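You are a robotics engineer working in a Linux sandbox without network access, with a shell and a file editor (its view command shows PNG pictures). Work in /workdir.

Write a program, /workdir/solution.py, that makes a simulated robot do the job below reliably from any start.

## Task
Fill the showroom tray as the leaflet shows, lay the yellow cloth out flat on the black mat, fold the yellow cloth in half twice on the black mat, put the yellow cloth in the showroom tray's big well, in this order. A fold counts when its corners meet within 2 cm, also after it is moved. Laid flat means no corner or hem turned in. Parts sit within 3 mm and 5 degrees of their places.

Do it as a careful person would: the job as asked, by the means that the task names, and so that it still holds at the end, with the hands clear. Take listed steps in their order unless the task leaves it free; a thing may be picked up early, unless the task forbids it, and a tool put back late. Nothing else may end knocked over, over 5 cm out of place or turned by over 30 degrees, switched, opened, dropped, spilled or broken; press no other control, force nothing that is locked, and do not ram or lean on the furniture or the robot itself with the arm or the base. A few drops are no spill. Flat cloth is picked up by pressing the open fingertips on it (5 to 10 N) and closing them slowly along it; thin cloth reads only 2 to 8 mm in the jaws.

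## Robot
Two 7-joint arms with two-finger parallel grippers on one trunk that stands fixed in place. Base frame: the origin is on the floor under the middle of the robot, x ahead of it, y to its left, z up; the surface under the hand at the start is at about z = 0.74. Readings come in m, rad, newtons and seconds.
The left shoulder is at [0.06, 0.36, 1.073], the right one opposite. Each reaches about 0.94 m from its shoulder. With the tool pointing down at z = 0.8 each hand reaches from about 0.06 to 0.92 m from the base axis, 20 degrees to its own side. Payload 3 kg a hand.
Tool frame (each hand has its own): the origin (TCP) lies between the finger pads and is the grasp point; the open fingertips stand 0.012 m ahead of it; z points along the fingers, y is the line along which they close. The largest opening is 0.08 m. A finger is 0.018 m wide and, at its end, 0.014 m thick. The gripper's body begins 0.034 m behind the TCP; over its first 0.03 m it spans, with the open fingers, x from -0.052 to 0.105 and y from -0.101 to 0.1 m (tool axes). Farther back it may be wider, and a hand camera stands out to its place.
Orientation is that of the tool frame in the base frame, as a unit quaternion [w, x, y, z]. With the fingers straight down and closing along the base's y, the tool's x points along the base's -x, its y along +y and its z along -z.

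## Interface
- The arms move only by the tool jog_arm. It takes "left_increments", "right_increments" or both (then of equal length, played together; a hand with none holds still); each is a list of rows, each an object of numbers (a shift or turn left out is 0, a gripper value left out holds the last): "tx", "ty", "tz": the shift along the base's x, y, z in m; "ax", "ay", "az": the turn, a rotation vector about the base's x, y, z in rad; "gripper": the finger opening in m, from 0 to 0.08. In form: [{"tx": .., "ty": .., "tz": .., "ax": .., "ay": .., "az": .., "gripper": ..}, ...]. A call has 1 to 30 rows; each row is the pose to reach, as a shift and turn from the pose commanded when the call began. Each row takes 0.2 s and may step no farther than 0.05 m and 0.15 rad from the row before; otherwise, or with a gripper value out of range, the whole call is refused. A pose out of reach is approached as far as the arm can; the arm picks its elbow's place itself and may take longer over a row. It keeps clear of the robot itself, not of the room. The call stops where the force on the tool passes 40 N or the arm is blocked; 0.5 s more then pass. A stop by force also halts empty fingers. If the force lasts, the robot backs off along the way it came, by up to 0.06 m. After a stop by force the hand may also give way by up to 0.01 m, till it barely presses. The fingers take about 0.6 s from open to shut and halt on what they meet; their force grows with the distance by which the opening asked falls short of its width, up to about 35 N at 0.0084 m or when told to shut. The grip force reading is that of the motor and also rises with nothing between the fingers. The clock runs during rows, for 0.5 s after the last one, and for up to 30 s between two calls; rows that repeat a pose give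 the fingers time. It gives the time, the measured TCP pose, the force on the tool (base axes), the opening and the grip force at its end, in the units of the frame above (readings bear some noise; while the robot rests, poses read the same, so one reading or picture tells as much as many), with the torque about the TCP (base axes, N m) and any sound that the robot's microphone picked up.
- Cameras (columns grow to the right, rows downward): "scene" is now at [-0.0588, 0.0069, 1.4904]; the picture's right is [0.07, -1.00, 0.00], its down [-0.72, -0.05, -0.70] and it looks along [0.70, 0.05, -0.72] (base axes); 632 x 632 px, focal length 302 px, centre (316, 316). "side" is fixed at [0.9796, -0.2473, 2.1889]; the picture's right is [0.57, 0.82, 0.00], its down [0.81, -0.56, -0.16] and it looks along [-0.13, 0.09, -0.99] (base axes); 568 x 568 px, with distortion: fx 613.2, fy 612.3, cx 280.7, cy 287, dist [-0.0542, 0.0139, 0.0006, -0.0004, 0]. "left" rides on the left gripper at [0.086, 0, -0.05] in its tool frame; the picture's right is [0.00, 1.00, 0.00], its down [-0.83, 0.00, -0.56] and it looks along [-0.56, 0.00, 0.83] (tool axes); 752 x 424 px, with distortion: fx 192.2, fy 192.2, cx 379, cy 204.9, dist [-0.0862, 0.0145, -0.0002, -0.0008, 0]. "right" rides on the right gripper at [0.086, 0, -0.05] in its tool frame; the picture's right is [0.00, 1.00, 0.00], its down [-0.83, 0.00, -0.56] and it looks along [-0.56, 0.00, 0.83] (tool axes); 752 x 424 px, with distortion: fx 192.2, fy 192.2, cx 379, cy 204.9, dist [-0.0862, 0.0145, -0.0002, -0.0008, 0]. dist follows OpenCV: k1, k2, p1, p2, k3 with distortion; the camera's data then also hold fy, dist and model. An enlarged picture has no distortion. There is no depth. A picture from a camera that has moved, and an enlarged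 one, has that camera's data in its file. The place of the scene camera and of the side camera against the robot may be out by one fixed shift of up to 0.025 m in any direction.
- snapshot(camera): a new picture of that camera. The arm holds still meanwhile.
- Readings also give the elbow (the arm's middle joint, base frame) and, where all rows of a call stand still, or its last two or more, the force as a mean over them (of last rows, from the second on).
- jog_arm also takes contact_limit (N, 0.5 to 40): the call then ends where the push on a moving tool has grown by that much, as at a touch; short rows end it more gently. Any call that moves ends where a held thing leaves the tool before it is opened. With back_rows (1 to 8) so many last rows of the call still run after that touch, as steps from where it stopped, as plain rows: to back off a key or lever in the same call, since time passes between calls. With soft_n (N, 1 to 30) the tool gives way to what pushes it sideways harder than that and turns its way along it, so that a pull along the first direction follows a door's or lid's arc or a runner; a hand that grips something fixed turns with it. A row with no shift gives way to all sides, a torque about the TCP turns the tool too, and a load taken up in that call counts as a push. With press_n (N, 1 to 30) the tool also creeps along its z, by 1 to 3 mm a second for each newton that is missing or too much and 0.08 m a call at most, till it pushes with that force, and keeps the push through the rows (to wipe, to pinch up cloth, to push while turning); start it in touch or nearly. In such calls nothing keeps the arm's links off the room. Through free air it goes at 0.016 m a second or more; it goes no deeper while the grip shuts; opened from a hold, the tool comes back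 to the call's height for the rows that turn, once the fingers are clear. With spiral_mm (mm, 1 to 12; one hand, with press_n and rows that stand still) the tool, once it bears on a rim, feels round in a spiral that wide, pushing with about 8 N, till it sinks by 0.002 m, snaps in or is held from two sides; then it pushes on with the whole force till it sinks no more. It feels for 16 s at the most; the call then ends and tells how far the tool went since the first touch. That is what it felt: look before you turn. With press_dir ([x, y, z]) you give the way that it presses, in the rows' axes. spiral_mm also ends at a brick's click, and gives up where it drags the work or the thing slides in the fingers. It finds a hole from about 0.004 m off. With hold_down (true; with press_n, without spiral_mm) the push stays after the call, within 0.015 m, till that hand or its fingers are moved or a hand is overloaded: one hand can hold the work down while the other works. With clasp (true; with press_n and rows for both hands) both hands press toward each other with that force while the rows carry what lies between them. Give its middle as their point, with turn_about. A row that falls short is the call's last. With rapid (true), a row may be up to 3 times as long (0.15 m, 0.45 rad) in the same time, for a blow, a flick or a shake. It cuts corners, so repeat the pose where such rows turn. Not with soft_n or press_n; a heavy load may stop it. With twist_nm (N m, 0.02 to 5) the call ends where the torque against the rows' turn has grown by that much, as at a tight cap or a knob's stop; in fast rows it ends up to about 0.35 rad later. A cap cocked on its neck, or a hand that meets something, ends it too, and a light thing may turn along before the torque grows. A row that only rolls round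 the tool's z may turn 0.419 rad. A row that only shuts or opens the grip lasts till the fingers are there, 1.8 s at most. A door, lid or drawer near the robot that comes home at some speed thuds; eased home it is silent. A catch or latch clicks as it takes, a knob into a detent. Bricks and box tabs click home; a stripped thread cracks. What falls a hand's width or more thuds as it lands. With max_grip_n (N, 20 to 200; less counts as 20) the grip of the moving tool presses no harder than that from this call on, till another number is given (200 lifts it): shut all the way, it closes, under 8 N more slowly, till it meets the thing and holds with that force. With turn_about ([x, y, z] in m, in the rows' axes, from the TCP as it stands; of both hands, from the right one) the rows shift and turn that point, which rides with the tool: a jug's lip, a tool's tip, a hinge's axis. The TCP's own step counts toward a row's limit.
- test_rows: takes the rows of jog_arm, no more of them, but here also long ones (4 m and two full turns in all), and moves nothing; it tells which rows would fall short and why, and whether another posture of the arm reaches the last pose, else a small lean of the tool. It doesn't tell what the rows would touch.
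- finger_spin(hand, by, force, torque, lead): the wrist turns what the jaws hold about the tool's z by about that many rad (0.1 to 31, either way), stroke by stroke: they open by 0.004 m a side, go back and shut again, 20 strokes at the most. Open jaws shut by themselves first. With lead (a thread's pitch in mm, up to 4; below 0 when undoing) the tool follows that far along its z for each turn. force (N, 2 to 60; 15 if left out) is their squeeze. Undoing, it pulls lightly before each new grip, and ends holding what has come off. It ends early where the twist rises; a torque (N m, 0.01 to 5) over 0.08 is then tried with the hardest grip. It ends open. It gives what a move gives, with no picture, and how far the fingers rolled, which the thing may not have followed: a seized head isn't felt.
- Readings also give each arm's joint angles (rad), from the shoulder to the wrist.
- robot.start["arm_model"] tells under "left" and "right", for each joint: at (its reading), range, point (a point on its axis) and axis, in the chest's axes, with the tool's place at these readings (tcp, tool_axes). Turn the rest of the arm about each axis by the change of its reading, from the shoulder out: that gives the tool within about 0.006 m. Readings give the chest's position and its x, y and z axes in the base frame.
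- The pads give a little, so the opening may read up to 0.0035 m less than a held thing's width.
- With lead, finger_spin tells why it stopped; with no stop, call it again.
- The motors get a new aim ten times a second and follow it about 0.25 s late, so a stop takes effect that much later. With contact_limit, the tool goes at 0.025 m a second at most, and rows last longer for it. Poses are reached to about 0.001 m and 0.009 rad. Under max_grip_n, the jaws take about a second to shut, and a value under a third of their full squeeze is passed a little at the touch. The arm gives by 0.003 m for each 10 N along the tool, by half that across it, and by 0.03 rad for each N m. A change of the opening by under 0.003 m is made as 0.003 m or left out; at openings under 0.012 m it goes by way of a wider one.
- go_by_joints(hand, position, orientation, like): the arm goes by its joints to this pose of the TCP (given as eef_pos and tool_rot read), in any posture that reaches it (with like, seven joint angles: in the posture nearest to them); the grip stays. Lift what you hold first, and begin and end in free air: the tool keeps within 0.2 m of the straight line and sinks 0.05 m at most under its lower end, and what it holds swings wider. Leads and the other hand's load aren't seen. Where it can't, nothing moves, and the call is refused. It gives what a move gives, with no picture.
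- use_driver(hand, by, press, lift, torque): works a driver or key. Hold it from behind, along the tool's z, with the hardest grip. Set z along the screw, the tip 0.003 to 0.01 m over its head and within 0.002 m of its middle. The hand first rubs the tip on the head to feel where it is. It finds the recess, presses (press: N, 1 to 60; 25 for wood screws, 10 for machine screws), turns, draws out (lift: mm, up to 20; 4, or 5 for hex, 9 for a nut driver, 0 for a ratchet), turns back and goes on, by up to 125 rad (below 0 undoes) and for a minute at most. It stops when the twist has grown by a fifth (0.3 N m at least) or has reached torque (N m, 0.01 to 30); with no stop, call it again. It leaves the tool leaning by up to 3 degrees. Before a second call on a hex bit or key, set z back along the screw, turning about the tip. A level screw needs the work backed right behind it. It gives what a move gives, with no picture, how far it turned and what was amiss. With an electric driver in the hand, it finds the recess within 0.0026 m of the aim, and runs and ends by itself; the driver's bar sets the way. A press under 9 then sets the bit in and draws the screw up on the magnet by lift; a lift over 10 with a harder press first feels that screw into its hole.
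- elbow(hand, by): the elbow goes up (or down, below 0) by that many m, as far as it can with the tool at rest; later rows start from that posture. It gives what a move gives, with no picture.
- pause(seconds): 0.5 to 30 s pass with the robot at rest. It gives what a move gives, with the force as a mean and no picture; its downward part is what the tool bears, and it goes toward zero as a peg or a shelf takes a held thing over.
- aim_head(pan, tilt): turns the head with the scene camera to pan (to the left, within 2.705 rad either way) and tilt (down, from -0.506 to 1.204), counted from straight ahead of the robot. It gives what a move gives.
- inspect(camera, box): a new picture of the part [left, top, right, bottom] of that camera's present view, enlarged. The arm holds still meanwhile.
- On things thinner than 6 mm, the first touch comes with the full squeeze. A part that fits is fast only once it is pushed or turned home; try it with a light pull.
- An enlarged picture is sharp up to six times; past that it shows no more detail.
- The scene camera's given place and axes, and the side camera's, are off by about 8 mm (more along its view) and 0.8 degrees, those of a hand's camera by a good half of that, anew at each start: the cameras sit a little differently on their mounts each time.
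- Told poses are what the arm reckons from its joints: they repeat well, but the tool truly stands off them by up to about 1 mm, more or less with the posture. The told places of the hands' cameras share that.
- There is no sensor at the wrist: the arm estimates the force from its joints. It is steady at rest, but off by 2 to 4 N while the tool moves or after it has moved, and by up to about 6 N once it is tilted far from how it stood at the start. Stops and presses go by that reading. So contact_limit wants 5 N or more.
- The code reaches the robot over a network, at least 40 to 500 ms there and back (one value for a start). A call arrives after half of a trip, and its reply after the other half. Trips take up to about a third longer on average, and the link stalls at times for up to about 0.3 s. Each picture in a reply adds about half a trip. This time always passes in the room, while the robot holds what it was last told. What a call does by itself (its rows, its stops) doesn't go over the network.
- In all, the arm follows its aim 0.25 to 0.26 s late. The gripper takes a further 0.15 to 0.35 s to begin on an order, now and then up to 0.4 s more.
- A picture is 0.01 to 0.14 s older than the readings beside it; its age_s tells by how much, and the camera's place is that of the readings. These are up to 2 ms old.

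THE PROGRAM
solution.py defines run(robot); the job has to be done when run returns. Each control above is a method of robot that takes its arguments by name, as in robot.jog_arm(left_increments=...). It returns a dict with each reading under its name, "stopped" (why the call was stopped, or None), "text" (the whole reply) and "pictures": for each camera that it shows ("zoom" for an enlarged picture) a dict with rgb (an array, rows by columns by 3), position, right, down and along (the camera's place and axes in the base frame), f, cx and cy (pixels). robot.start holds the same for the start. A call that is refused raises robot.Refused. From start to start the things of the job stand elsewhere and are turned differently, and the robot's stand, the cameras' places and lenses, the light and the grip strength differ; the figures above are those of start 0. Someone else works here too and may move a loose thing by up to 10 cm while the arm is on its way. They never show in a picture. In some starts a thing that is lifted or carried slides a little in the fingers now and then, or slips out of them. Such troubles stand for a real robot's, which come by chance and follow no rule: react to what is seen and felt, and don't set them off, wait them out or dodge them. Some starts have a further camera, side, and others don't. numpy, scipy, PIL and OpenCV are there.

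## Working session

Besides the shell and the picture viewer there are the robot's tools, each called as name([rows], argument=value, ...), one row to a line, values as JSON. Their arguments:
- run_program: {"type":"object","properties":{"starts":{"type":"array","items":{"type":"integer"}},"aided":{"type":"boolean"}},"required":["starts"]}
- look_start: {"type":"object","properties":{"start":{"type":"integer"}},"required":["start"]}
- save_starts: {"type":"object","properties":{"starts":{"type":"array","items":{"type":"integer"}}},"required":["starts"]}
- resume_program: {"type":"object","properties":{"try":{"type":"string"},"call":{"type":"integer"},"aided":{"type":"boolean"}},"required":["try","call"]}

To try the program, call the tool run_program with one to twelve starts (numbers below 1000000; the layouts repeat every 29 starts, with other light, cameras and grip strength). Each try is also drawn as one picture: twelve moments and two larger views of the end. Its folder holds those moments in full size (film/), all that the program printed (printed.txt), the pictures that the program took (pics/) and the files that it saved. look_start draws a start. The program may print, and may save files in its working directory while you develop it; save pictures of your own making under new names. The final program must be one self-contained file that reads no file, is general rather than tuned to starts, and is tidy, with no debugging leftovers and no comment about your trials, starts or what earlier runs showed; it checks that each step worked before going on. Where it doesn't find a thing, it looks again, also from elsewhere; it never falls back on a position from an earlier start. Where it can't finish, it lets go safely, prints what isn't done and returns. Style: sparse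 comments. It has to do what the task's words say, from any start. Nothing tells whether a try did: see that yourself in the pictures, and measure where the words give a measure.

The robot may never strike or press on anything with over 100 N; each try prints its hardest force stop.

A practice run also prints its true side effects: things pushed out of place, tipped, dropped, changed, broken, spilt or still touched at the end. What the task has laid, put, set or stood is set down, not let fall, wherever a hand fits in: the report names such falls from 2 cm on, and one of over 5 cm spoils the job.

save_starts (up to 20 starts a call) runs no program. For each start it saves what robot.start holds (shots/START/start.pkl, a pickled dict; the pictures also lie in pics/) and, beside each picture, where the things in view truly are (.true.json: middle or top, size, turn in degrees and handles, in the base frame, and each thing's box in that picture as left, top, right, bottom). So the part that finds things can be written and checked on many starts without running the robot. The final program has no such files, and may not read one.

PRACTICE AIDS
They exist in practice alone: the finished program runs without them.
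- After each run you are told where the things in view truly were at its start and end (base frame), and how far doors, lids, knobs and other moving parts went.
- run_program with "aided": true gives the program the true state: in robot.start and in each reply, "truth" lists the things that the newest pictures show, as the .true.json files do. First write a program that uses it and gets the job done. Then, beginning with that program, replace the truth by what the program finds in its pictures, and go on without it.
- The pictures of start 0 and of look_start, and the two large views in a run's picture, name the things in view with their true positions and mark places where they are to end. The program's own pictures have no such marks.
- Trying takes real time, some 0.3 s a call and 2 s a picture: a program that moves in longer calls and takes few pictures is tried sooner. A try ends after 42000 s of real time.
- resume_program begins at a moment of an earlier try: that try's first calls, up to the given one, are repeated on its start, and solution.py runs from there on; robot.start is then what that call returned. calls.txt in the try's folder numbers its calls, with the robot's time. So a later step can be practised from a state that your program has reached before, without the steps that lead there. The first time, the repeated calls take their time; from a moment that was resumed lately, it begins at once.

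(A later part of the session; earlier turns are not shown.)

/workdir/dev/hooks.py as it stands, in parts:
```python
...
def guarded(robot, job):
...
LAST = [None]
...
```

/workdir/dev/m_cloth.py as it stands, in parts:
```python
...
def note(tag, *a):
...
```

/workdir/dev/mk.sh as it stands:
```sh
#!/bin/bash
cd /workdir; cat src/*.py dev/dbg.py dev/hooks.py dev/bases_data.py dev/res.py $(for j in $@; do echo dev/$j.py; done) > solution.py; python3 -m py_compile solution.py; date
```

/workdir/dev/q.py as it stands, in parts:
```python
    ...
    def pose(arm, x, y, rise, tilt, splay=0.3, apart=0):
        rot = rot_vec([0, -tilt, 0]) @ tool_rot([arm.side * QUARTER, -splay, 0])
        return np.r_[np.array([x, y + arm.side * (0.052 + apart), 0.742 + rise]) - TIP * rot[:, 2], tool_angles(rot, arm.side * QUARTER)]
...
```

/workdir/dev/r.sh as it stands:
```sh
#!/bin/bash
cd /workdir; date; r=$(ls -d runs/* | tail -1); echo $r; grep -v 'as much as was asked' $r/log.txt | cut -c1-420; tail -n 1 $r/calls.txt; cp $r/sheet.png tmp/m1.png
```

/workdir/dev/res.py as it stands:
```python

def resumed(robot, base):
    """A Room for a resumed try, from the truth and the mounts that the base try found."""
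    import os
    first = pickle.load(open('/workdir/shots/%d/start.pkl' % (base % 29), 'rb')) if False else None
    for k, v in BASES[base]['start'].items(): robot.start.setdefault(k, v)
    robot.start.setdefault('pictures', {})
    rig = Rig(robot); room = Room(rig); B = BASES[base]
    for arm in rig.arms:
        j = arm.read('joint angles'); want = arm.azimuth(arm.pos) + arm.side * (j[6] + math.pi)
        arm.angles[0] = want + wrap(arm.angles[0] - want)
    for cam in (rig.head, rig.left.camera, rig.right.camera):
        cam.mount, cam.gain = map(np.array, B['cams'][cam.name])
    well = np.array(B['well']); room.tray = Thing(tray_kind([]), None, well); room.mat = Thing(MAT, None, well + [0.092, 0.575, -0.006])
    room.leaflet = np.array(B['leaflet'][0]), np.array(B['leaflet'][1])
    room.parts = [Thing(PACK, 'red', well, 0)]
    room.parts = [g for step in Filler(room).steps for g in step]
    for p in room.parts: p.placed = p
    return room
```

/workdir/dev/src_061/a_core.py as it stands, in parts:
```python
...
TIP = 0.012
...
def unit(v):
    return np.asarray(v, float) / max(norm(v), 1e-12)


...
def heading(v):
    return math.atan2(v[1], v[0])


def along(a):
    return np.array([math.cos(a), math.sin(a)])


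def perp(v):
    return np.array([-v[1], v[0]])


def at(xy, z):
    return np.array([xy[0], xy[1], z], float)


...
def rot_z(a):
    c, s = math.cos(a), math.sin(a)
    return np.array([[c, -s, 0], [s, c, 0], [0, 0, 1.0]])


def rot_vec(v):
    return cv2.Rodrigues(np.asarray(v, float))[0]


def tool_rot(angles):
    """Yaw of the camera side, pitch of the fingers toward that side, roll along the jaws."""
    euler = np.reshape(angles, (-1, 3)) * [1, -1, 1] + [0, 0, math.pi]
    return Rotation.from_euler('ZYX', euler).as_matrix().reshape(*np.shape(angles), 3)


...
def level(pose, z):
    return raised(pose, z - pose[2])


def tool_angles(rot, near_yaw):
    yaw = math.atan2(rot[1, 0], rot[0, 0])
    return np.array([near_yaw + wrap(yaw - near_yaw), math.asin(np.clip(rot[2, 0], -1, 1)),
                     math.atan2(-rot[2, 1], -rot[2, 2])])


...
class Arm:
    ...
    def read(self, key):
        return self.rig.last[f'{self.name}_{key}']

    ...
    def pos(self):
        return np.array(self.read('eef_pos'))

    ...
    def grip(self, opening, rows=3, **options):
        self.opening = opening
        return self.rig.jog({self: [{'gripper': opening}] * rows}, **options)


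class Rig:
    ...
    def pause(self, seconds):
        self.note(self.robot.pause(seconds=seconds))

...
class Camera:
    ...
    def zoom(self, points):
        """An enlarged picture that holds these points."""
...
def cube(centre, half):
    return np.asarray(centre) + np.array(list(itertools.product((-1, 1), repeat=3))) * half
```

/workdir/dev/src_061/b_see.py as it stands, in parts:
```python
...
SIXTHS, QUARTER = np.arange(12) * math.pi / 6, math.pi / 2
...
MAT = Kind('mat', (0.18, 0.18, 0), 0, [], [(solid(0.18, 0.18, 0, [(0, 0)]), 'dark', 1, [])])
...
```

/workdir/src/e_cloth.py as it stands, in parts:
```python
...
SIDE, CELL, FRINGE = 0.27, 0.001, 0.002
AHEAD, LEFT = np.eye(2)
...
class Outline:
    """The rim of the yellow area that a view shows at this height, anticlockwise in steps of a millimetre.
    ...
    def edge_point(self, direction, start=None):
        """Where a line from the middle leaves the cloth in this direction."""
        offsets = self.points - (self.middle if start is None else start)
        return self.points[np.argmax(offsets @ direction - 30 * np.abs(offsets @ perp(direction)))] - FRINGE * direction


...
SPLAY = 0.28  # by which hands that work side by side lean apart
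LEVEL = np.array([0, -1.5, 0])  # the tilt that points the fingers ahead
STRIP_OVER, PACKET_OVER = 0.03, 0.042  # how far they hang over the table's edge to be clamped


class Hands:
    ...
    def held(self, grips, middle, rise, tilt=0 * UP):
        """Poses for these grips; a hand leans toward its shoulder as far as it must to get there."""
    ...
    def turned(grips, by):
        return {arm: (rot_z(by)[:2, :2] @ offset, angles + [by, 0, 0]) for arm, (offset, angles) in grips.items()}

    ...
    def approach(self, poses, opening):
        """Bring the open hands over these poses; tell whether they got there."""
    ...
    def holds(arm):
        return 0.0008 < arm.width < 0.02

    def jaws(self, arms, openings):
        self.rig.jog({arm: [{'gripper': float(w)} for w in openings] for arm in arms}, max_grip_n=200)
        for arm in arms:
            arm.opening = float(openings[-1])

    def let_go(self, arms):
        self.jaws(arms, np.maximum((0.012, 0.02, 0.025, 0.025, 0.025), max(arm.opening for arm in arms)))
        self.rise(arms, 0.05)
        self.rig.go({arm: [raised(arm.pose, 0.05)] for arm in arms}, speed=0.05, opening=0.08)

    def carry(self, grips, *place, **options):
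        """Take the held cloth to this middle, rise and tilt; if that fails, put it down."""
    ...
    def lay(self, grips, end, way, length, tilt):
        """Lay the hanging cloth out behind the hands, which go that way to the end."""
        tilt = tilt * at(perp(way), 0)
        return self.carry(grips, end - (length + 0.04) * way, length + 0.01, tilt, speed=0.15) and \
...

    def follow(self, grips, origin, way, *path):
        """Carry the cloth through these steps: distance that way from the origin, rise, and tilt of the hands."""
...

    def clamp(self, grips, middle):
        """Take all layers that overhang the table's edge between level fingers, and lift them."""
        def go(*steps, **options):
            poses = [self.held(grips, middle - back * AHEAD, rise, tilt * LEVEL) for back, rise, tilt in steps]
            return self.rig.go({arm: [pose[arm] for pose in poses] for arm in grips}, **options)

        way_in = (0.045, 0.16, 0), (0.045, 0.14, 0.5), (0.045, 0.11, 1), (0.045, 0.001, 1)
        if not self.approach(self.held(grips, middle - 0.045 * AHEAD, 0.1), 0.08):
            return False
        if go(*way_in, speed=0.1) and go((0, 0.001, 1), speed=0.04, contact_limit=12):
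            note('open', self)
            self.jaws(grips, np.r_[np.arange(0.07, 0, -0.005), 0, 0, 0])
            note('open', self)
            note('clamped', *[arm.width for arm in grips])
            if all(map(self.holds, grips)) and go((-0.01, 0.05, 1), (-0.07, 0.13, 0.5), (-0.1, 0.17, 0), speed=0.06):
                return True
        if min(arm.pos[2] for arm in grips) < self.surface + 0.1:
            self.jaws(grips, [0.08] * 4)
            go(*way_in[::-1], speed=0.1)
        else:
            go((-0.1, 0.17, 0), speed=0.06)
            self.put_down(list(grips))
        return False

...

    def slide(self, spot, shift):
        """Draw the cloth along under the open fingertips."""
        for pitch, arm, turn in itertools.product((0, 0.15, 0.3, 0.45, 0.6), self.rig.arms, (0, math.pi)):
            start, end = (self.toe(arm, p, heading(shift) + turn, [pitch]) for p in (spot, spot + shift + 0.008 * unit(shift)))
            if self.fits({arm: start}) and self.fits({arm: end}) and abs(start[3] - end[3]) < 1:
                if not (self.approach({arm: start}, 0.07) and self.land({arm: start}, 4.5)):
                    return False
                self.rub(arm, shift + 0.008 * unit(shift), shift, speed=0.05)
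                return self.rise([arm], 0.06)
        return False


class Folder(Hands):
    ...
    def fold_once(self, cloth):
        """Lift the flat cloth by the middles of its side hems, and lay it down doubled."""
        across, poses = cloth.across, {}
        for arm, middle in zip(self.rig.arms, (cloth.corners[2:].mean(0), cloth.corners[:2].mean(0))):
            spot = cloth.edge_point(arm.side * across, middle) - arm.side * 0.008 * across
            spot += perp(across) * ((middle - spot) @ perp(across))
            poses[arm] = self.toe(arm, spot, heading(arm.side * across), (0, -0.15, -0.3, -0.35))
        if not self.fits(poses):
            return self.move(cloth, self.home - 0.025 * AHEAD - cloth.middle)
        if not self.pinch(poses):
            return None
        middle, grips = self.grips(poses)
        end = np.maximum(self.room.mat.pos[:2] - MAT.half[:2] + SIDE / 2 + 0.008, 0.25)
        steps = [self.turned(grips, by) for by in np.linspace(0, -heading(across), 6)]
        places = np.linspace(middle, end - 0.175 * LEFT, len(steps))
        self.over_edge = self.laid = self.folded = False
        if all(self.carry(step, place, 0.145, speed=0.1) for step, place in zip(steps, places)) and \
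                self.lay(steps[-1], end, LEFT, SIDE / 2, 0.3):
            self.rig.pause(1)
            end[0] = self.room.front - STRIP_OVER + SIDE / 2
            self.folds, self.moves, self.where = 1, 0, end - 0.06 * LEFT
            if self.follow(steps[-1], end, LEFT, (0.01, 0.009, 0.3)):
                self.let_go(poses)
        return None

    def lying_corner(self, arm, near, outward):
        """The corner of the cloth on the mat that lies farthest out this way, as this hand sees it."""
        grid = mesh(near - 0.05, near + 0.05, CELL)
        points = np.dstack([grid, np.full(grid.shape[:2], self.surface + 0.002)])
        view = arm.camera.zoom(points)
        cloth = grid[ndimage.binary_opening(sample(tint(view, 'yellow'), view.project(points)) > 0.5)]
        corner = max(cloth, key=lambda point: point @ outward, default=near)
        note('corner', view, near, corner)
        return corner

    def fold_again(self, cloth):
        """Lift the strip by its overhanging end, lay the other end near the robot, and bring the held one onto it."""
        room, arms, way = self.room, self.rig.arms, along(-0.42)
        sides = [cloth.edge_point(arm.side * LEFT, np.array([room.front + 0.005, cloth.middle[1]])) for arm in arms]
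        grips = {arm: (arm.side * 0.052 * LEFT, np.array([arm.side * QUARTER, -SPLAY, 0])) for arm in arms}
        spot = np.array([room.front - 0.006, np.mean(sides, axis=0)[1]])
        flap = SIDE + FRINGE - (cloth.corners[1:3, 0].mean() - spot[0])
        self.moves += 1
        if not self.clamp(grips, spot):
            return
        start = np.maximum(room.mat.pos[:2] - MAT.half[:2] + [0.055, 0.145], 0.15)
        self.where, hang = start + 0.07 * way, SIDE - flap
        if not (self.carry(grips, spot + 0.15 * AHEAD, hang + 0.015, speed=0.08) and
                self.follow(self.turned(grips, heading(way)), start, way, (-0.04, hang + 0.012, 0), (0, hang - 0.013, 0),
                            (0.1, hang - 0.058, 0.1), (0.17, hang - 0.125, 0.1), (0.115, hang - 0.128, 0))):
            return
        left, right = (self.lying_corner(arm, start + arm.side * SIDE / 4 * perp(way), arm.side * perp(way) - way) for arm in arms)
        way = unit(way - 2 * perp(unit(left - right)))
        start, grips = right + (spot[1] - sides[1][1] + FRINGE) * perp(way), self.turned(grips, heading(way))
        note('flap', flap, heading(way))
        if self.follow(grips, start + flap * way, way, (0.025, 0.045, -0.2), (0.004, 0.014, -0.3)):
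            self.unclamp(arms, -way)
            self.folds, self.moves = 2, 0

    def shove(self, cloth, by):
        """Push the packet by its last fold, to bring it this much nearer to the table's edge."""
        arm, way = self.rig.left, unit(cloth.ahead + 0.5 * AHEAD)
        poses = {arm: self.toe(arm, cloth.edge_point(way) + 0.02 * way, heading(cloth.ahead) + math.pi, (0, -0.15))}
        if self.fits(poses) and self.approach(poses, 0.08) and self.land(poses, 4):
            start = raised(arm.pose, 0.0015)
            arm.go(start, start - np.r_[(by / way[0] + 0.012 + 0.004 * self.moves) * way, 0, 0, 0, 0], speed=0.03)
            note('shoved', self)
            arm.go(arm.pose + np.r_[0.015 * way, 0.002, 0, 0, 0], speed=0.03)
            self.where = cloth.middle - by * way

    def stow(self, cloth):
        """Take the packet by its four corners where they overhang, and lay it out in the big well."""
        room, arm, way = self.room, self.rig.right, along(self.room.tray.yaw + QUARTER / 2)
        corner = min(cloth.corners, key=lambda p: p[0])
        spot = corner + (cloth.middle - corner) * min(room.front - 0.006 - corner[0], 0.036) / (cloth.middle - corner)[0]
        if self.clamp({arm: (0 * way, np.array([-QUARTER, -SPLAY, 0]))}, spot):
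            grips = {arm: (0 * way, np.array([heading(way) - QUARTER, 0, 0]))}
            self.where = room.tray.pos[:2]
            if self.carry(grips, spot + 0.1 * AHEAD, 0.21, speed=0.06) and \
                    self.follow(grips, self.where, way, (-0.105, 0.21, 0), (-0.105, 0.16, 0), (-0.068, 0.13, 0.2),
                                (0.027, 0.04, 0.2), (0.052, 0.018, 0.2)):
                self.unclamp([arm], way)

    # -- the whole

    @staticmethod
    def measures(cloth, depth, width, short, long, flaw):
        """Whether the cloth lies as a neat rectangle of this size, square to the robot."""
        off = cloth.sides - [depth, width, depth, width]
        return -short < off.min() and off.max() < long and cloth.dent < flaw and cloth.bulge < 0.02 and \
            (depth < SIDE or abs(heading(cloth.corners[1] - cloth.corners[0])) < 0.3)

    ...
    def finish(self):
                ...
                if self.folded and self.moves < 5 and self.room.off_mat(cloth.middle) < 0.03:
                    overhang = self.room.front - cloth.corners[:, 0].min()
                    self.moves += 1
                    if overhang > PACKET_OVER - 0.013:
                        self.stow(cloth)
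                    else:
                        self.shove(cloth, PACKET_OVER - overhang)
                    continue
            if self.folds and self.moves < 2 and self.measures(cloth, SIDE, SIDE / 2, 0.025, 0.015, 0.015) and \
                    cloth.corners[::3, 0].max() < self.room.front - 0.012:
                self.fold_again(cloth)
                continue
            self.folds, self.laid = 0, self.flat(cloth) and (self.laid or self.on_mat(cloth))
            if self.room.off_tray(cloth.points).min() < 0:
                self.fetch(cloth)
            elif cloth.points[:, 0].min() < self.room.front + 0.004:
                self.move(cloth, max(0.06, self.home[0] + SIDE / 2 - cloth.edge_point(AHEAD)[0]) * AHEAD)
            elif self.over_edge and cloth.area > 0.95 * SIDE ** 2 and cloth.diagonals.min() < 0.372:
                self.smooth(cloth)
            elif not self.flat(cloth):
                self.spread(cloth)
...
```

```bash
cd /workdir && cat runs/075*/log.txt | cut -c1-360
```

```text
[[0.258, 0.094, -0.049, 2.157, 0.4, 0.867, -1.62], [0.101, 0.18, 0.291, 2.068, 0.311, 0.812, -1.391]]
0.504 -0.04 1.3 0 right hand would fall short: row 3, 4, 5, 6, 7, 8, 9 (row 3: joint 5 at its end (1 is at the shoulder); short by 0.015 m and 0.227 rad; another posture of the arm reaches the last pose)
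0.504 -0.04 1.3 1 right hand would fall short: row 3, 4, 5, 6, 7, 8, 9 (row 3: joint 5 at its end (1 is at the shoulder); short by 0.015 m and 0.227 rad; another posture of the arm reaches the last pose)
0.504 -0.04 1.5 0 right hand would fall short: row 3, 4, 5, 6, 7, 8, 9 (row 3: joint 2, 5 at its end (1 is at the shoulder); short by 0.025 m and 0.401 rad; another posture of the arm reaches the last pose)
0.504 -0.04 1.5 1 right hand would fall short: row 3, 4, 5, 6, 7, 8, 9 (row 3: joint 2, 5 at its end (1 is at the shoulder); short by 0.025 m and 0.401 rad; another posture of the arm reaches the last pose)
0.504 0.0 1.3 0 left hand would fall short: row 3, 10 (row 3: joint 5 at its end (1 is at the shoulder); short by 0.009 m and 0.14 rad; another posture of the arm reaches the last pose) | right hand would fall short: row 3, 10 (row 3: joint 5 at its end (1 is at the shoulder); short by 0.009 m and 0.14 rad; another posture of the arm reaches th
0.504 0.0 1.3 1 left hand would fall short: row 3, 10 (row 3: joint 5 at its end (1 is at the shoulder); short by 0.009 m and 0.14 rad; another posture of the arm reaches the last pose) | right hand would fall short: row 3, 10 (row 3: joint 5 at its end (1 is at the shoulder); short by 0.009 m and 0.14 rad; another posture of the arm reaches th
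0.504 0.0 1.5 0 left hand would fall short: row 3, 10 (row 3: joint 5 at its end (1 is at the shoulder); short by 0.018 m and 0.314 rad; another posture of the arm reaches the last pose) | right hand would fall short: row 3, 4, 10 (row 3: joint 5 at its end (1 is at the shoulder); short by 0.021 m and 0.349 rad; another posture of the arm reach
0.504 0.0 1.5 1 left hand would fall short: row 3, 10 (row 3: joint 5 at its end (1 is at the shoulder); short by 0.018 m and 0.314 rad; another posture of the arm reaches the last pose) | right hand would fall short: row 3, 4, 10 (row 3: joint 5 at its end (1 is at the shoulder); short by 0.021 m and 0.349 rad; another posture of the arm reach
0.504 0.04 1.3 0 left hand would fall short: row 3, 4, 5, 6, 7, 8, 9 (row 3: joint 5 at its end (1 is at the shoulder); short by 0.015 m and 0.227 rad; another posture of the arm reaches the last pose)
0.504 0.04 1.3 1 left hand would fall short: row 3, 4, 5, 6, 7, 8, 9 (row 3: joint 5 at its end (1 is at the shoulder); short by 0.015 m and 0.227 rad; another posture of the arm reaches the last pose)
0.504 0.04 1.5 0 left hand would fall short: row 3, 4, 5, 6, 7, 8, 9 (row 3: joint 2, 5 at its end (1 is at the shoulder); short by 0.025 m and 0.401 rad; another posture of the arm reaches the last pose)
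0.504 0.04 1.5 1 left hand would fall short: row 3, 4, 5, 6, 7, 8, 9 (row 3: joint 2, 5 at its end (1 is at the shoulder); short by 0.025 m and 0.401 rad; another posture of the arm reaches the last pose)
0.504 0.08 1.3 0 left hand would fall short: row 3, 4, 5, 6, 7, 8, 9 (row 3: joint 5 at its end (1 is at the shoulder); short by 0.016 m and 0.244 rad; another posture of the arm reaches the last pose)
0.504 0.08 1.3 1 left hand would fall short: row 3, 4, 5, 6, 7, 8, 9 (row 3: joint 5 at its end (1 is at the shoulder); short by 0.016 m and 0.244 rad; another posture of the arm reaches the last pose)
0.504 0.08 1.5 0 left hand would fall short: row 3, 4, 5, 6, 7, 8, 9 (row 3: joint 5, 7 at its end (1 is at the shoulder); short by 0.029 m and 0.471 rad; another posture of the arm reaches the last pose)
0.504 0.08 1.5 1 left hand would fall short: row 3, 4, 5, 6, 7, 8, 9 (row 3: joint 5, 7 at its end (1 is at the shoulder); short by 0.029 m and 0.471 rad; another posture of the arm reaches the last pose)
0.504 0.12 1.3 0 left hand would fall short: row 3, 4, 5, 6, 7, 8, 9 (row 3: joint 5, 7 at its end (1 is at the shoulder); short by 0.017 m and 0.227 rad; another posture of the arm reaches the last pose)
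0.504 0.12 1.3 1 left hand would fall short: row 3, 4, 5, 6, 7, 8, 9 (row 3: joint 5, 7 at its end (1 is at the shoulder); short by 0.017 m and 0.227 rad; another posture of the arm reaches the last pose)
0.504 0.12 1.5 0 left hand would fall short: row 3, 4, 5, 6, 7, 8, 9 (row 3: joint 5, 7 at its end (1 is at the shoulder); short by 0.026 m and 0.419 rad; another posture of the arm reaches the last pose)
0.504 0.12 1.5 1 left hand would fall short: row 3, 4, 5, 6, 7, 8, 9 (row 3: joint 5, 7 at its end (1 is at the shoulder); short by 0.026 m and 0.419 rad; another posture of the arm reaches the last pose)
0.504 0.16 1.3 0 left hand would fall short: row 3, 4, 5, 6, 7, 8, 9 (row 3: the arm would meet the other arm; short by 0.014 m and 0.192 rad; another posture of the arm reaches the last pose)
0.504 0.16 1.3 1 left hand would fall short: row 3, 4, 5, 6, 7, 8, 9 (row 3: the arm would meet the other arm; short by 0.014 m and 0.192 rad; another posture of the arm reaches the last pose)
0.504 0.16 1.5 0 left hand would fall short: row 3, 4, 5, 6, 7, 8, 9 (row 3: joint 5, 7 at its end (1 is at the shoulder); short by 0.023 m and 0.384 rad; another posture of the arm reaches the last pose)
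0.504 0.16 1.5 1 left hand would fall short: row 3, 4, 5, 6, 7, 8, 9 (row 3: joint 5, 7 at its end (1 is at the shoulder); short by 0.023 m and 0.384 rad; another posture of the arm reaches the last pose)
```

```bash
cd /workdir && python3 - <<'EOF'
from dev.ed import *
p='src/e_cloth.py'
s=open(p).read()
a=s.index("    def clamp(self"); b=s.index("    def slide(self")
s=s[:a]+'''    def clamp(self, spot):
        """Take all layers that overhang the table's edge here between the level fingers of the right hand."""
        arm = self.rig.right
        way_in = [self.held({arm: (-back * AHEAD, CLAMP)}, spot, rise, tilt * LEVEL)[arm] for back, rise, tilt in
                  ((0.045, 0.16, 0), (0.045, 0.14, 0.5), (0.045, 0.11, 1), (0.045, 0.001, 1), (0, 0.001, 1))]
        if arm.go(*way_in[:-1], speed=0.12, opening=0.08) and arm.go(way_in[-1], speed=0.04, contact_limit=12):
            note('open', self)
            self.jaws([arm], np.r_[np.arange(0.07, 0, -0.005), 0, 0, 0])
            note('open', self)
            if self.holds(arm):
                return True
        arm.grip(0.08)
        arm.go(*[pose for pose in way_in[-2::-1] if pose[2] > arm.pos[2] - 0.02], speed=0.12)
        return False

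    def hoist(self, arms, rise):
        """Lift the clamped cloth, and turn the right hand's fingers down on the way; tell the held middle and the grips."""
        (middle, grips), right = self.grips(arms), self.rig.right
        for ahead, up, tilt in ((0.01, 0.05, 1), (0.06, 0.12, 0.5), (0.1, rise, 0)):
            grips[right] = grips[right][0], tool_angles(rot_vec(tilt * LEVEL) @ tool_rot(CLAMP), CLAMP[0])
            if not self.carry(grips, middle + ahead * AHEAD, up, speed=0.07):
                return middle, None
        return middle, grips

    def unclamp(self, arms, way):
        """Let go so that the clamped flap falls that way."""
        self.jaws(arms, (0.012, 0.02, 0.03, 0.03, 0.03))
        self.rig.go({arm: [arm.pose + np.r_[ahead * way * (arm.side < 0), up, 0, 0, 0] for ahead, up in ((0.015, 0.01), (0.035, 0.05))]
                     for arm in arms}, speed=0.04)
        note('open', self)

'''+s[b:]
a=s.index("        middle, grips = self.grips(poses)\n        end = np.maximum(self.room.mat.pos[:2] - MAT.half[:2] + SIDE / 2"); b=s.index("    def lying_corner")
s=s[:a]+'''        middle, grips = self.grips(poses)
        square, self.where = self.turned(grips, QUARTER - heading(across)), self.home
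        self.over_edge = self.laid = self.folded = self.moves = False
        if self.carry(grips, middle, 0.145, speed=0.12) and self.lay(square, self.home, AHEAD, SIDE / 2, 0.3):
            self.rig.pause(1.5)
            self.take_end(square)
        return None

    def take_end(self, grips):
        """Lay the strip with its left corners over the table's edge, and bring the right hand round to those."""
        room, (left, right), way = self.room, self.rig.arms, along(QUARTER / 2)
        corner = np.array([room.front - 0.035, max(0.08, room.tray.pos[1] + 0.35)])
        end = corner + 0.122 * way - SIDE / 2 * perp(way)
        for share in np.linspace(0, 1, 4):
            slant = self.turned(grips, share * heading(way))
            slant[left] = slant[left][0] * (1 - 0.04 * share), np.array([QUARTER, -SPLAY, 0])
            if not self.carry(slant, (1 - share) * (self.home - 0.11 * AHEAD) + share * (end - 0.16 * way), 0.145, speed=0.1):
                return
        self.where = end - SIDE / 4 * way
        if not self.follow(slant, end, way, (-0.035, 0.022, 0.15), (0, 0.011, 0.1)):
            return
        self.let_go([right])
        over = self.held({right: (0 * way, CLAMP)}, corner - [0, 0.04], 0.16)[right]
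        right.go(level(right.pose, over[2]), over)
        for _ in range(2):
            strip = Outline(right.camera.zoom(cube(at(corner + 0.05 * AHEAD, self.surface), [0.07, 0.1, 0])), self.surface, corner)
            if not strip.found:
                break
            a, b = (strip.edge_point(side * LEFT, np.array([room.front + 0.004, corner[1]])) for side in (1, -1))
            corner = (a + b) / 2 + perp(a - b) / 2
            note('corner', LAST[0], corner, corner)
            if self.clamp(np.array([room.front - 0.006, corner[1] + 0.004])):
                middle, grips = self.hoist([left, right], 0.26)
                return grips and self.fold_again(grips, corner - middle, -perp(way))
        self.let_go([left])

'''+s[b:]
a=s.index("    def fold_again(self"); b=s.index("    def shove(self")
s=s[:a]+'''    def fold_again(self, grips, corner, length):
        """Lay the hanging strip's free end on the mat, and bring the held end down onto it.

        The held corner's offset and the strip's lengthwise direction are those at which it was taken.
        """
        way, start = along(-0.5), np.maximum(self.room.mat.pos[:2] - MAT.half[:2] + [0.06, 0.15], 0.15)
        self.where = start + 0.07 * way
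        if not self.follow(self.turned(grips, heading(way) - heading(length)), start, way, (-0.04, 0.26, 0), (0, 0.232, 0),
                           (0.1, 0.187, 0), (0.17, 0.12, 0), (0.115, 0.117, 0)):
            return
        left, right = (self.lying_corner(arm, start + arm.side * SIDE / 4 * perp(way), arm.side * perp(way) - way) for arm in grips)
        way = unit(way - 2 * perp(unit(left - right)))
        turn = heading(way) - heading(length)
        note('turn', heading(way), corner)
        if self.follow(self.turned(grips, turn), right - rot_z(turn)[:2, :2] @ corner, way, (0.025, 0.045, -0.1), (0.006, 0.016, -0.15)):
            self.unclamp(grips, -along(turn))
            self.folds = 2

'''+s[b:]
a=s.index("        if self.clamp({arm: (0 * way"); b=s.index("    # -- the whole")
s=s[:a]+'''        grips = {arm: (0 * way, np.array([heading(way) - QUARTER, 0, 0]))}
        if self.approach(self.held({arm: (-0.045 * AHEAD, CLAMP)}, spot, 0.1), 0.08) and self.clamp(spot) and self.hoist([arm], 0.21)[1]:
            self.where = room.tray.pos[:2]
            if self.follow(grips, self.where, way, (-0.105, 0.21, 0), (-0.105, 0.16, 0), (-0.068, 0.13, 0.2),
                           (0.027, 0.04, 0.2), (0.052, 0.018, 0.2)):
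                self.unclamp([arm], way)

'''+s[b:]
a=s.index("            if self.folds and self.moves < 2"); b=s.index("            self.folds, self.laid = 0")
s=s[:a]+s[b:]
open(p,'w').write(s)
sub(p,("STRIP_OVER, PACKET_OVER = 0.03, 0.042  # how far they hang over the table's edge to be clamped\n",
"CLAMP = np.array([-QUARTER, -SPLAY, 0])  # the right hand's angles before that tilt\nPACKET_OVER = 0.042  # how far the packet's corners hang over the table's edge to be clamped\n"))
EOF
dev/mk.sh m_cloth u
```

```text
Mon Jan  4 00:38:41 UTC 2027
```

resume_program(try="048_start125", call=450, aided=true)

```text
start 125: the program ran to its end; ended at 1051 s after 107 calls; force stops 5, the hardest at 72 N; side effects: none; picture: runs/076_start125/film.png
truly, at the start (base frame, m): small cleaner bottle middle [0.73, -0.048, 0.78], turned -48.0 degrees; round watch charger middle [0.648, -0.053, 0.746], turned 93.0 degrees; green watch head middle [0.708, -0.19, 0.745], turned -86.0 degrees; green strap pack middle [0.847, -0.052, 0.772], turned -18.0 degrees; round watch charger middle [0.608, -0.191, 0.746], turned 22.0 degrees; purple watch head middle [0.811, -0.186, 0.745], turned 3.0 degrees; purple strap pack middle [0.695, 0.028, 0.772], turned -106.0 degrees; round watch charger middle [0.636, -0.11, 0.746], turned 170.0 degrees; orange watch head middle [0.758, -0.118, 0.745], turned -154.0 degrees; orange strap pack middle [0.759, -0.207, 0.772], turned -94.0 degrees; round watch charger middle [0.572, -0.1, 0.746], turned 0.0 degrees; red watch head middle [0.854, -0.114, 0.745], turned 129.0 degrees; red strap pack middle [0.594, 0.017, 0.772], turned -64.0 degrees; yellow cloth middle [0.724, 0.243, 0.76], its own corners [[0.724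, 0.34, 0.743], [0.71, 0.249, 0.743], [0.711, 0.106, 0.743], [0.654, 0.266, 0.744]], 28% lying open; black mat top [0.73, 0.24, 0.742], turned -90.0 degrees; showroom tray's big well top [0.638, -0.335, 0.748], turned -90.0 degrees
truly, at the end (base frame, m): small cleaner bottle middle [0.848, -0.475, 0.788], turned -48.0 degrees; round watch charger middle [0.848, -0.425, 0.754], turned 3.0 degrees; green watch head middle [0.77, -0.282, 0.753], turned -90.0 degrees; green strap pack middle [0.574, -0.469, 0.78], turned -90.0 degrees; round watch charger middle [0.848, -0.275, 0.754], turned 22.0 degrees; purple watch head middle [0.77, -0.345, 0.753], turned -90.0 degrees; purple strap pack middle [0.618, -0.47, 0.78], turned -90.0 degrees; round watch charger middle [0.848, -0.375, 0.754], turned -85.0 degrees; orange watch head middle [0.77, -0.406, 0.753], turned -90.0 degrees; orange strap pack middle [0.662, -0.471, 0.78], turned -90.0 degrees; round watch charger middle [0.849, -0.324, 0.754], turned 30.0 degrees; red watch head middle [0.77, -0.467, 0.753], turned -91.0 degrees; red strap pack middle [0.706, -0.471, 0.78], turned -90.0 degrees; yellow cloth middle [0.615, 0.032, 0.742], its own corners [[0.481, 0.089, 0.721], [0.664, -0.109, 0.741], [0.669, -0.111, 0.742], [0.483, 0.083, 0.722]], 51% lying open; black mat top [0.73, 0.24, 0.742], turned -90.0 degrees; showroom tray's big well top [0.638, -0.335, 0.748], turned -90.0 degrees
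Trouble('limit')
```

```bash
cd /workdir && dev/r.sh
```

```text
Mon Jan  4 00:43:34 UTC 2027
runs/076_start125
883 LOOK f0 105% at [700 209] sides [272 275 271 269] diag [387 382] dent 0 bulge 7 | open 0.98 gaps [271 274 268 272 386 381] top 0.748
883  > fold_once
    pinched 0.002 0.002 | 7:8.9/0.1,6.2/0.4
904    c [[703, 347, 765], [713, 77, 762], [700, 73, 762], [699, 344, 764]] max 274 [0.002, 0.002]
906    c [[541, 345, 766], [543, 73, 764], [536, 69, 769], [536, 341, 768]] max 276 [0.002, 0.002]
909    c [[543, 345, 743], [543, 72, 743], [542, 67, 744], [540, 341, 743]] max 278 [0.002, 0.002]
911    c [[577, 344, 743], [580, 71, 743], [579, 66, 744], [576, 340, 744]] max 278 [0.002, 0.002]
916    c [[593, 348, 771], [603, 77, 762], [600, 73, 764], [592, 345, 772]] max 275 [0.002, 0.002]
919    c [[539, 260, 771], [611, -2, 762], [610, -7, 763], [533, 255, 772]] max 276 [0.002, 0.002]
921    c [[482, 160, 772], [628, -69, 761], [628, -74, 762], [480, 155, 772]] max 276 [0.002, 0.002]
923    c [[436, 50, 772], [639, -130, 763], [641, -135, 764], [435, 44, 771]] max 276 [0.002, 0.002]
927    c [[479, 63, 701], [653, -115, 740], [648, -128, 751], [480, 58, 704]] max 260 [0.002, 0.002]
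929    c [[479, 90, 723], [664, -109, 741], [668, -112, 743], [481, 84, 724]] max 277 [0.002, 0.002]
    corner [473.  83.] expected [473.  83.] [[480, 90, 722], [664, -109, 741], [668, -112, 743], [481, 84, 724]]
   [939.6] right hand out of reach, approached as far as the arm can: row 3 (row 3: the arm would meet the other arm; short by 0.015 m and 0.0 rad)
   [941.9] right hand out of reach, approached as far as the arm can: row 1 (row 1: the arm would meet the other arm; short by 0.015 m and 0.0 rad)
    corner [473.  82.] expected [473.  82.] [[480, 90, 722], [664, -109, 741], [668, -112, 743], [481, 84, 724]]
   [943.3] right hand out of reach, approached as far as the arm can: row 1 (row 1: the arm would meet the other arm; short by 0.015 m and 0.0 rad)
   [945.5] right hand out of reach, approached as far as the arm can: row 1 (row 1: the arm would meet the other arm; short by 0.015 m and 0.0 rad)
960 LOOK f0 52% at [618  32] sides [135 272 127 271] diag [304 298] dent 3 bulge 13 | open 0.51 gaps [271   5 270   7 276 265] top 0.759
960  > move [0.125 0.   ]
   [968.6] stopped in row 3 (left hand): the force on the tool passed its limit at 62 N (the readings are from after the stop); the commanded pose is now the measured one
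976 LOOK f0 52% at [617  32] sides [135 270 127 271] diag [303 297] dent 4 bulge 13 | open 0.51 gaps [271   5 270   7 276 265] top 0.759
976  > move [0.125 0.   ]
   [984.7] stopped in row 2 (left hand): the force on the tool passed its limit at 46 N (the readings are from after the stop); the commanded pose is now the measured one
994 LOOK f0 52% at [618  32] sides [135 269 127 270] diag [303 297] dent 4 bulge 13 | open 0.51 gaps [270   5 270   6 275 265] top 0.758
994  > move [0.124 0.   ]
   [1007.6] stopped in row 3 (left hand): the force on the tool passed its limit at 55 N (the readings are from after the stop); the commanded pose is now the measured one
1015 LOOK f0 52% at [618  32] sides [134 270 125 272] diag [303 297] dent 3 bulge 15 | open 0.51 gaps [270   5 270   6 275 265] top 0.758
1015  > move [0.125 0.   ]
   [1023.4] stopped in row 2 (left hand): the force on the tool passed its limit at 72 N (the readings are from after the stop); the commanded pose is now the measured one
1032 LOOK f0 52% at [618  32] sides [135 269 129 269] diag [303 296] dent 4 bulge 12 | open 0.51 gaps [270   5 270   6 275 265] top 0.758
1032  > move [0.124 0.   ]
   [1042.1] stopped in row 3 (left hand): the force on the tool passed its limit at 61 N (the readings are from after the stop); the commanded pose is now the measured one
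1050 LOOK f0 52% at [618  33] sides [134 267 127 272] diag [302 296] dent 3 bulge 14 | open 0.51 gaps [270   5 270   6 275 265] top 0.758
Traceback (most recent call last):
  File "solution.py", line 2357, in guarded
    end = job(robot)
  File "solution.py", line 2457, in job
    F.finish(); return 'done'
    ~~~~~~~~^^
  File "solution.py", line 2214, in finish
    cloth = self.look()
  File "solution.py", line 1947, in look
    note('look', cloth, self)
    ~~~~^^^^^^^^^^^^^^^^^^^^^
  File "solution.py", line 2417, in note
    if len(STUCK) >= LIMIT[0]: raise Trouble('limit')
                               ^^^^^^^^^^^^^^^^^^^^^^
<run_path>.Trouble: limit
557 1050.7 s inspect
```

View /workdir/tmp/m1.png

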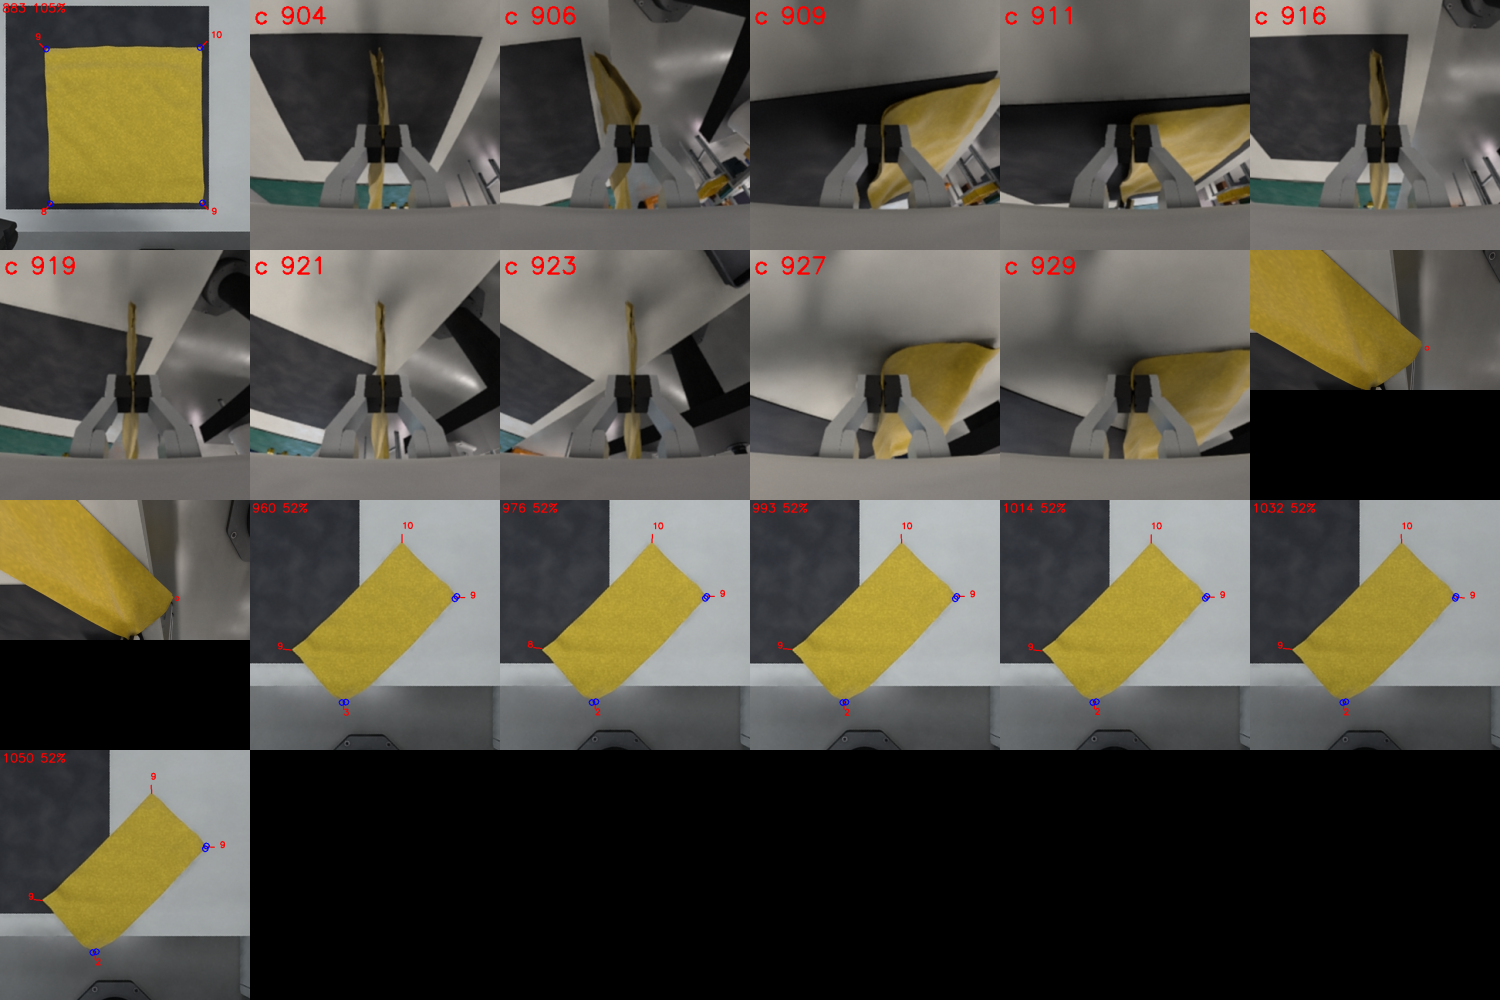

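```bash
cd /workdir && awk '$2>955 && $2<986' runs/076*/calls.txt | cut -c1-250; cat runs/076*/printed.txt | tail -5 | cut -c1-300; ls runs/076*/film
```

```text
499 960.5 s jog_arm
500 960.7 s inspect
501 963.1 s jog_arm
502 964.2 s jog_arm
503 965.8 s jog_arm
504 967.5 s jog_arm
505 968.6 s jog_arm
506 970.4 s jog_arm
507 972.3 s jog_arm
508 974.3 s jog_arm
509 974.5 s inspect
510 976.1 s jog_arm
511 976.4 s inspect
512 979.2 s jog_arm
513 980.3 s jog_arm
514 981.9 s jog_arm
515 983.6 s jog_arm
516 984.7 s jog_arm
Trouble('limit')
00_882s.png
01_882s.png
02_929s.png
03_929s.png
04_929s.png
05_979s.png
06_979s.png
07_1032s.png
08_1032s.png
09_1032s.png
10_1051s.png
11_1051s.png
```

View /workdir/runs/076_start125/film.png

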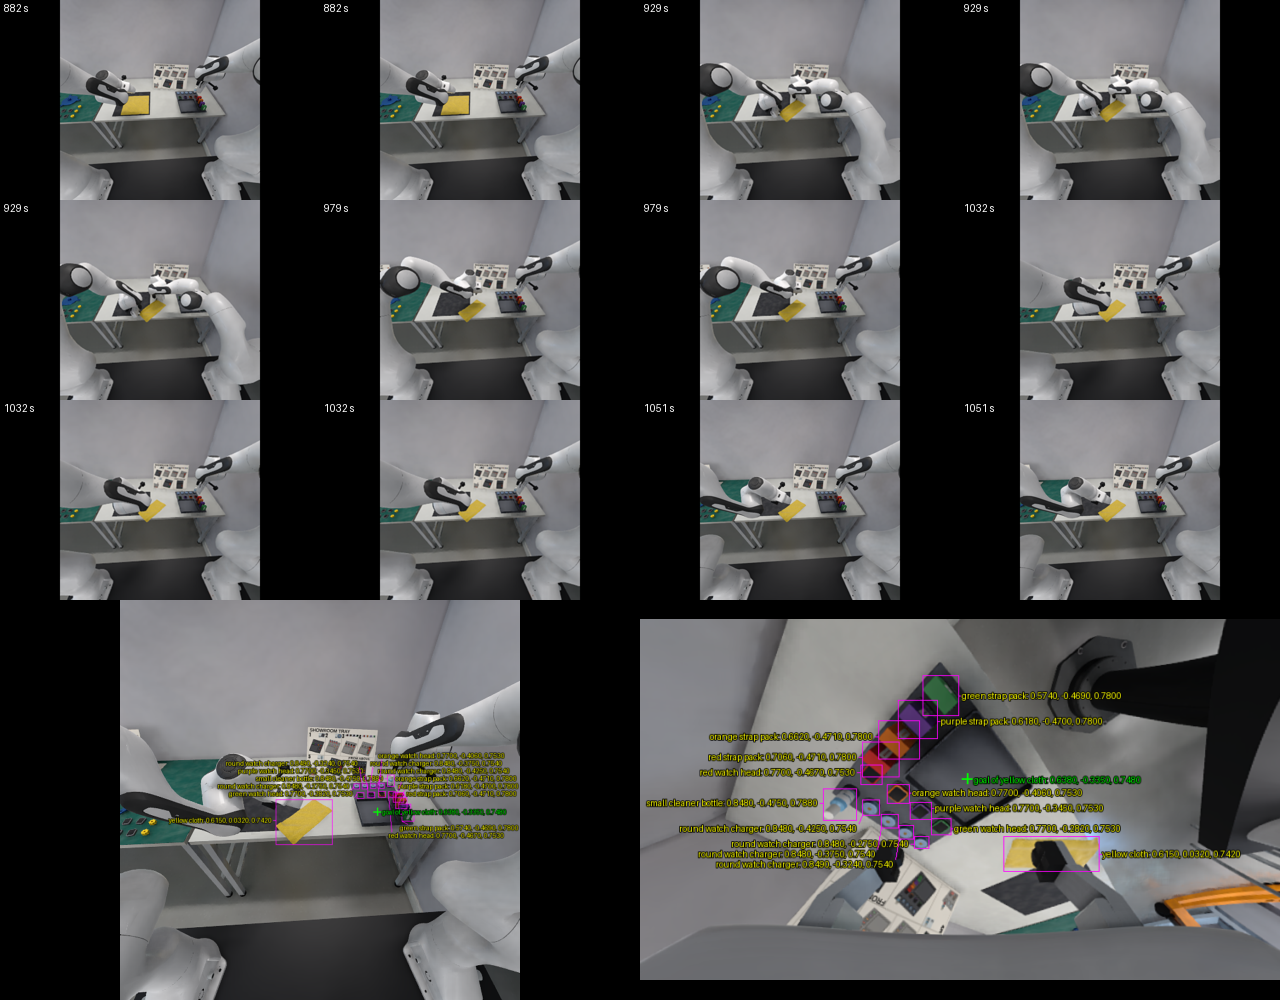

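```bash
cd /workdir && cat > dev/q.py <<'EOF'
def job(robot):
    rig = Rig(robot); L, R = rig.arms
    def pose(arm, x, y, rise, tilt, splay=0.28):
        rot = rot_vec([0, tilt, 0]) @ tool_rot([arm.side * QUARTER, -splay, 0])
        return np.r_[np.array([x, y, 0.742 + rise]) - TIP * rot[:, 2], tool_angles(rot, arm.side * QUARTER)]
    rig.go({L: [pose(L, 0.58, 0.2, 0.2, 0)], R: [pose(R, 0.72, -0.02, 0.2, 0)]})
    for y in (0.08, 0.12):
      for dy in (0.075, 0.085, 0.095):
        for lt, ls in ((0.07, 0.28), (0.3, 0.36)):
            l = lambda dx=0, z=0.011, t=lt: pose(L, 0.57 + dx, y + dy, z, t, ls)
            way = [(l(), pose(R, 0.47, y - 0.07, 0.16, 0)), (l(), pose(R, 0.46, y - 0.07, 0.14, -0.75)), (l(), pose(R, 0.46, y - 0.06, 0.11, -1.5)),
                   (l(), pose(R, 0.46, y - 0.015, 0.001, -1.5)), (l(), pose(R, 0.504, y, 0.001, -1.5)),
                   (l(0.01, 0.05), pose(R, 0.514, y, 0.05, -1.5)), (l(0.06, 0.12), pose(R, 0.564, y, 0.12, -0.75)), (l(0.1, 0.26, 0), pose(R, 0.604, y, 0.26, 0)),
                   (l(0.1, 0.016, -0.15), pose(R, 0.604, y, 0.016, -0.15))]
            rows = {}
            for k, arm in enumerate(rig.arms):
                rows[arm.name + '_increments'] = Q = []
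                for w in way:
                    p = w[k]; t = Rotation.from_matrix(tool_rot(p[3:]) @ arm.rot.T).as_rotvec()
                    Q.append(dict(zip(('tx', 'ty', 'tz', 'ax', 'ay', 'az'), map(float, np.r_[p[:3] - arm.pos, t]))))
            r = robot.test_rows(**rows)
            print(y, dy, lt, r['text'].replace('\n', ' | ')[:330])
def run(robot): guarded(robot, job)
EOF
dev/mk.sh q
```

```text
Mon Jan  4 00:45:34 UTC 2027
```

run_program(starts=[125], aided=true)

```text
start 125: the program ran to its end; ended at 6 s after 13 calls; force stops 0; side effects: none; picture: runs/077_start125/film.png
truly, at the start (base frame, m): small cleaner bottle middle [0.73, -0.048, 0.78], turned -48.0 degrees; round watch charger middle [0.648, -0.053, 0.746], turned 93.0 degrees; green watch head middle [0.708, -0.19, 0.745], turned -86.0 degrees; green strap pack middle [0.847, -0.052, 0.772], turned -18.0 degrees; round watch charger middle [0.608, -0.191, 0.746], turned 22.0 degrees; purple watch head middle [0.811, -0.186, 0.745], turned 3.0 degrees; purple strap pack middle [0.695, 0.028, 0.772], turned -106.0 degrees; round watch charger middle [0.636, -0.11, 0.746], turned 170.0 degrees; orange watch head middle [0.758, -0.118, 0.745], turned -154.0 degrees; orange strap pack middle [0.759, -0.207, 0.772], turned -94.0 degrees; round watch charger middle [0.572, -0.1, 0.746], turned 0.0 degrees; red watch head middle [0.854, -0.114, 0.745], turned 129.0 degrees; red strap pack middle [0.594, 0.017, 0.772], turned -64.0 degrees; yellow cloth middle [0.724, 0.243, 0.76], its own corners [[0.724, 0.34, 0.743], [0.71, 0.249, 0.743], [0.711, 0.106, 0.743], [0.654, 0.266, 0.744]], 28% lying open; black mat top [0.73, 0.24, 0.742], turned -90.0 degrees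; showroom tray's big well top [0.638, -0.335, 0.748], turned -90.0 degrees
truly, at the end (base frame, m): small cleaner bottle middle [0.73, -0.048, 0.78], turned -48.0 degrees; round watch charger middle [0.648, -0.053, 0.746], turned 93.0 degrees; green watch head middle [0.708, -0.19, 0.745], turned -86.0 degrees; green strap pack middle [0.847, -0.052, 0.772], turned -18.0 degrees; round watch charger middle [0.608, -0.191, 0.746], turned 22.0 degrees; purple watch head middle [0.811, -0.186, 0.745], turned 3.0 degrees; purple strap pack middle [0.695, 0.028, 0.772], turned -106.0 degrees; round watch charger middle [0.636, -0.11, 0.746], turned 170.0 degrees; orange watch head middle [0.758, -0.118, 0.745], turned -154.0 degrees; orange strap pack middle [0.759, -0.207, 0.772], turned -94.0 degrees; round watch charger middle [0.572, -0.1, 0.746], turned 0.0 degrees; red watch head middle [0.854, -0.114, 0.745], turned 129.0 degrees; red strap pack middle [0.594, 0.017, 0.772], turned -64.0 degrees; yellow cloth middle [0.724, 0.243, 0.76], its own corners [[0.724, 0.34, 0.743], [0.71, 0.249, 0.743], [0.711, 0.106, 0.743], [0.654, 0.266, 0.744]], 28% lying open; black mat top [0.73, 0.24, 0.742], turned -90.0 degrees; showroom tray's big well top [0.638, -0.335, 0.748], turned -90.0 degrees
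None
```

```bash
cd /workdir && cat runs/077*/log.txt | cut -c1-360
```

```text
0.08 0.075 0.07 every row is in reach
0.08 0.075 0.3 every row is in reach
0.08 0.085 0.07 every row is in reach
0.08 0.085 0.3 every row is in reach
0.08 0.095 0.07 every row is in reach
0.08 0.095 0.3 every row is in reach
0.12 0.075 0.07 every row is in reach
0.12 0.075 0.3 every row is in reach
0.12 0.085 0.07 every row is in reach
0.12 0.085 0.3 every row is in reach
0.12 0.095 0.07 every row is in reach
0.12 0.095 0.3 every row is in reach
```

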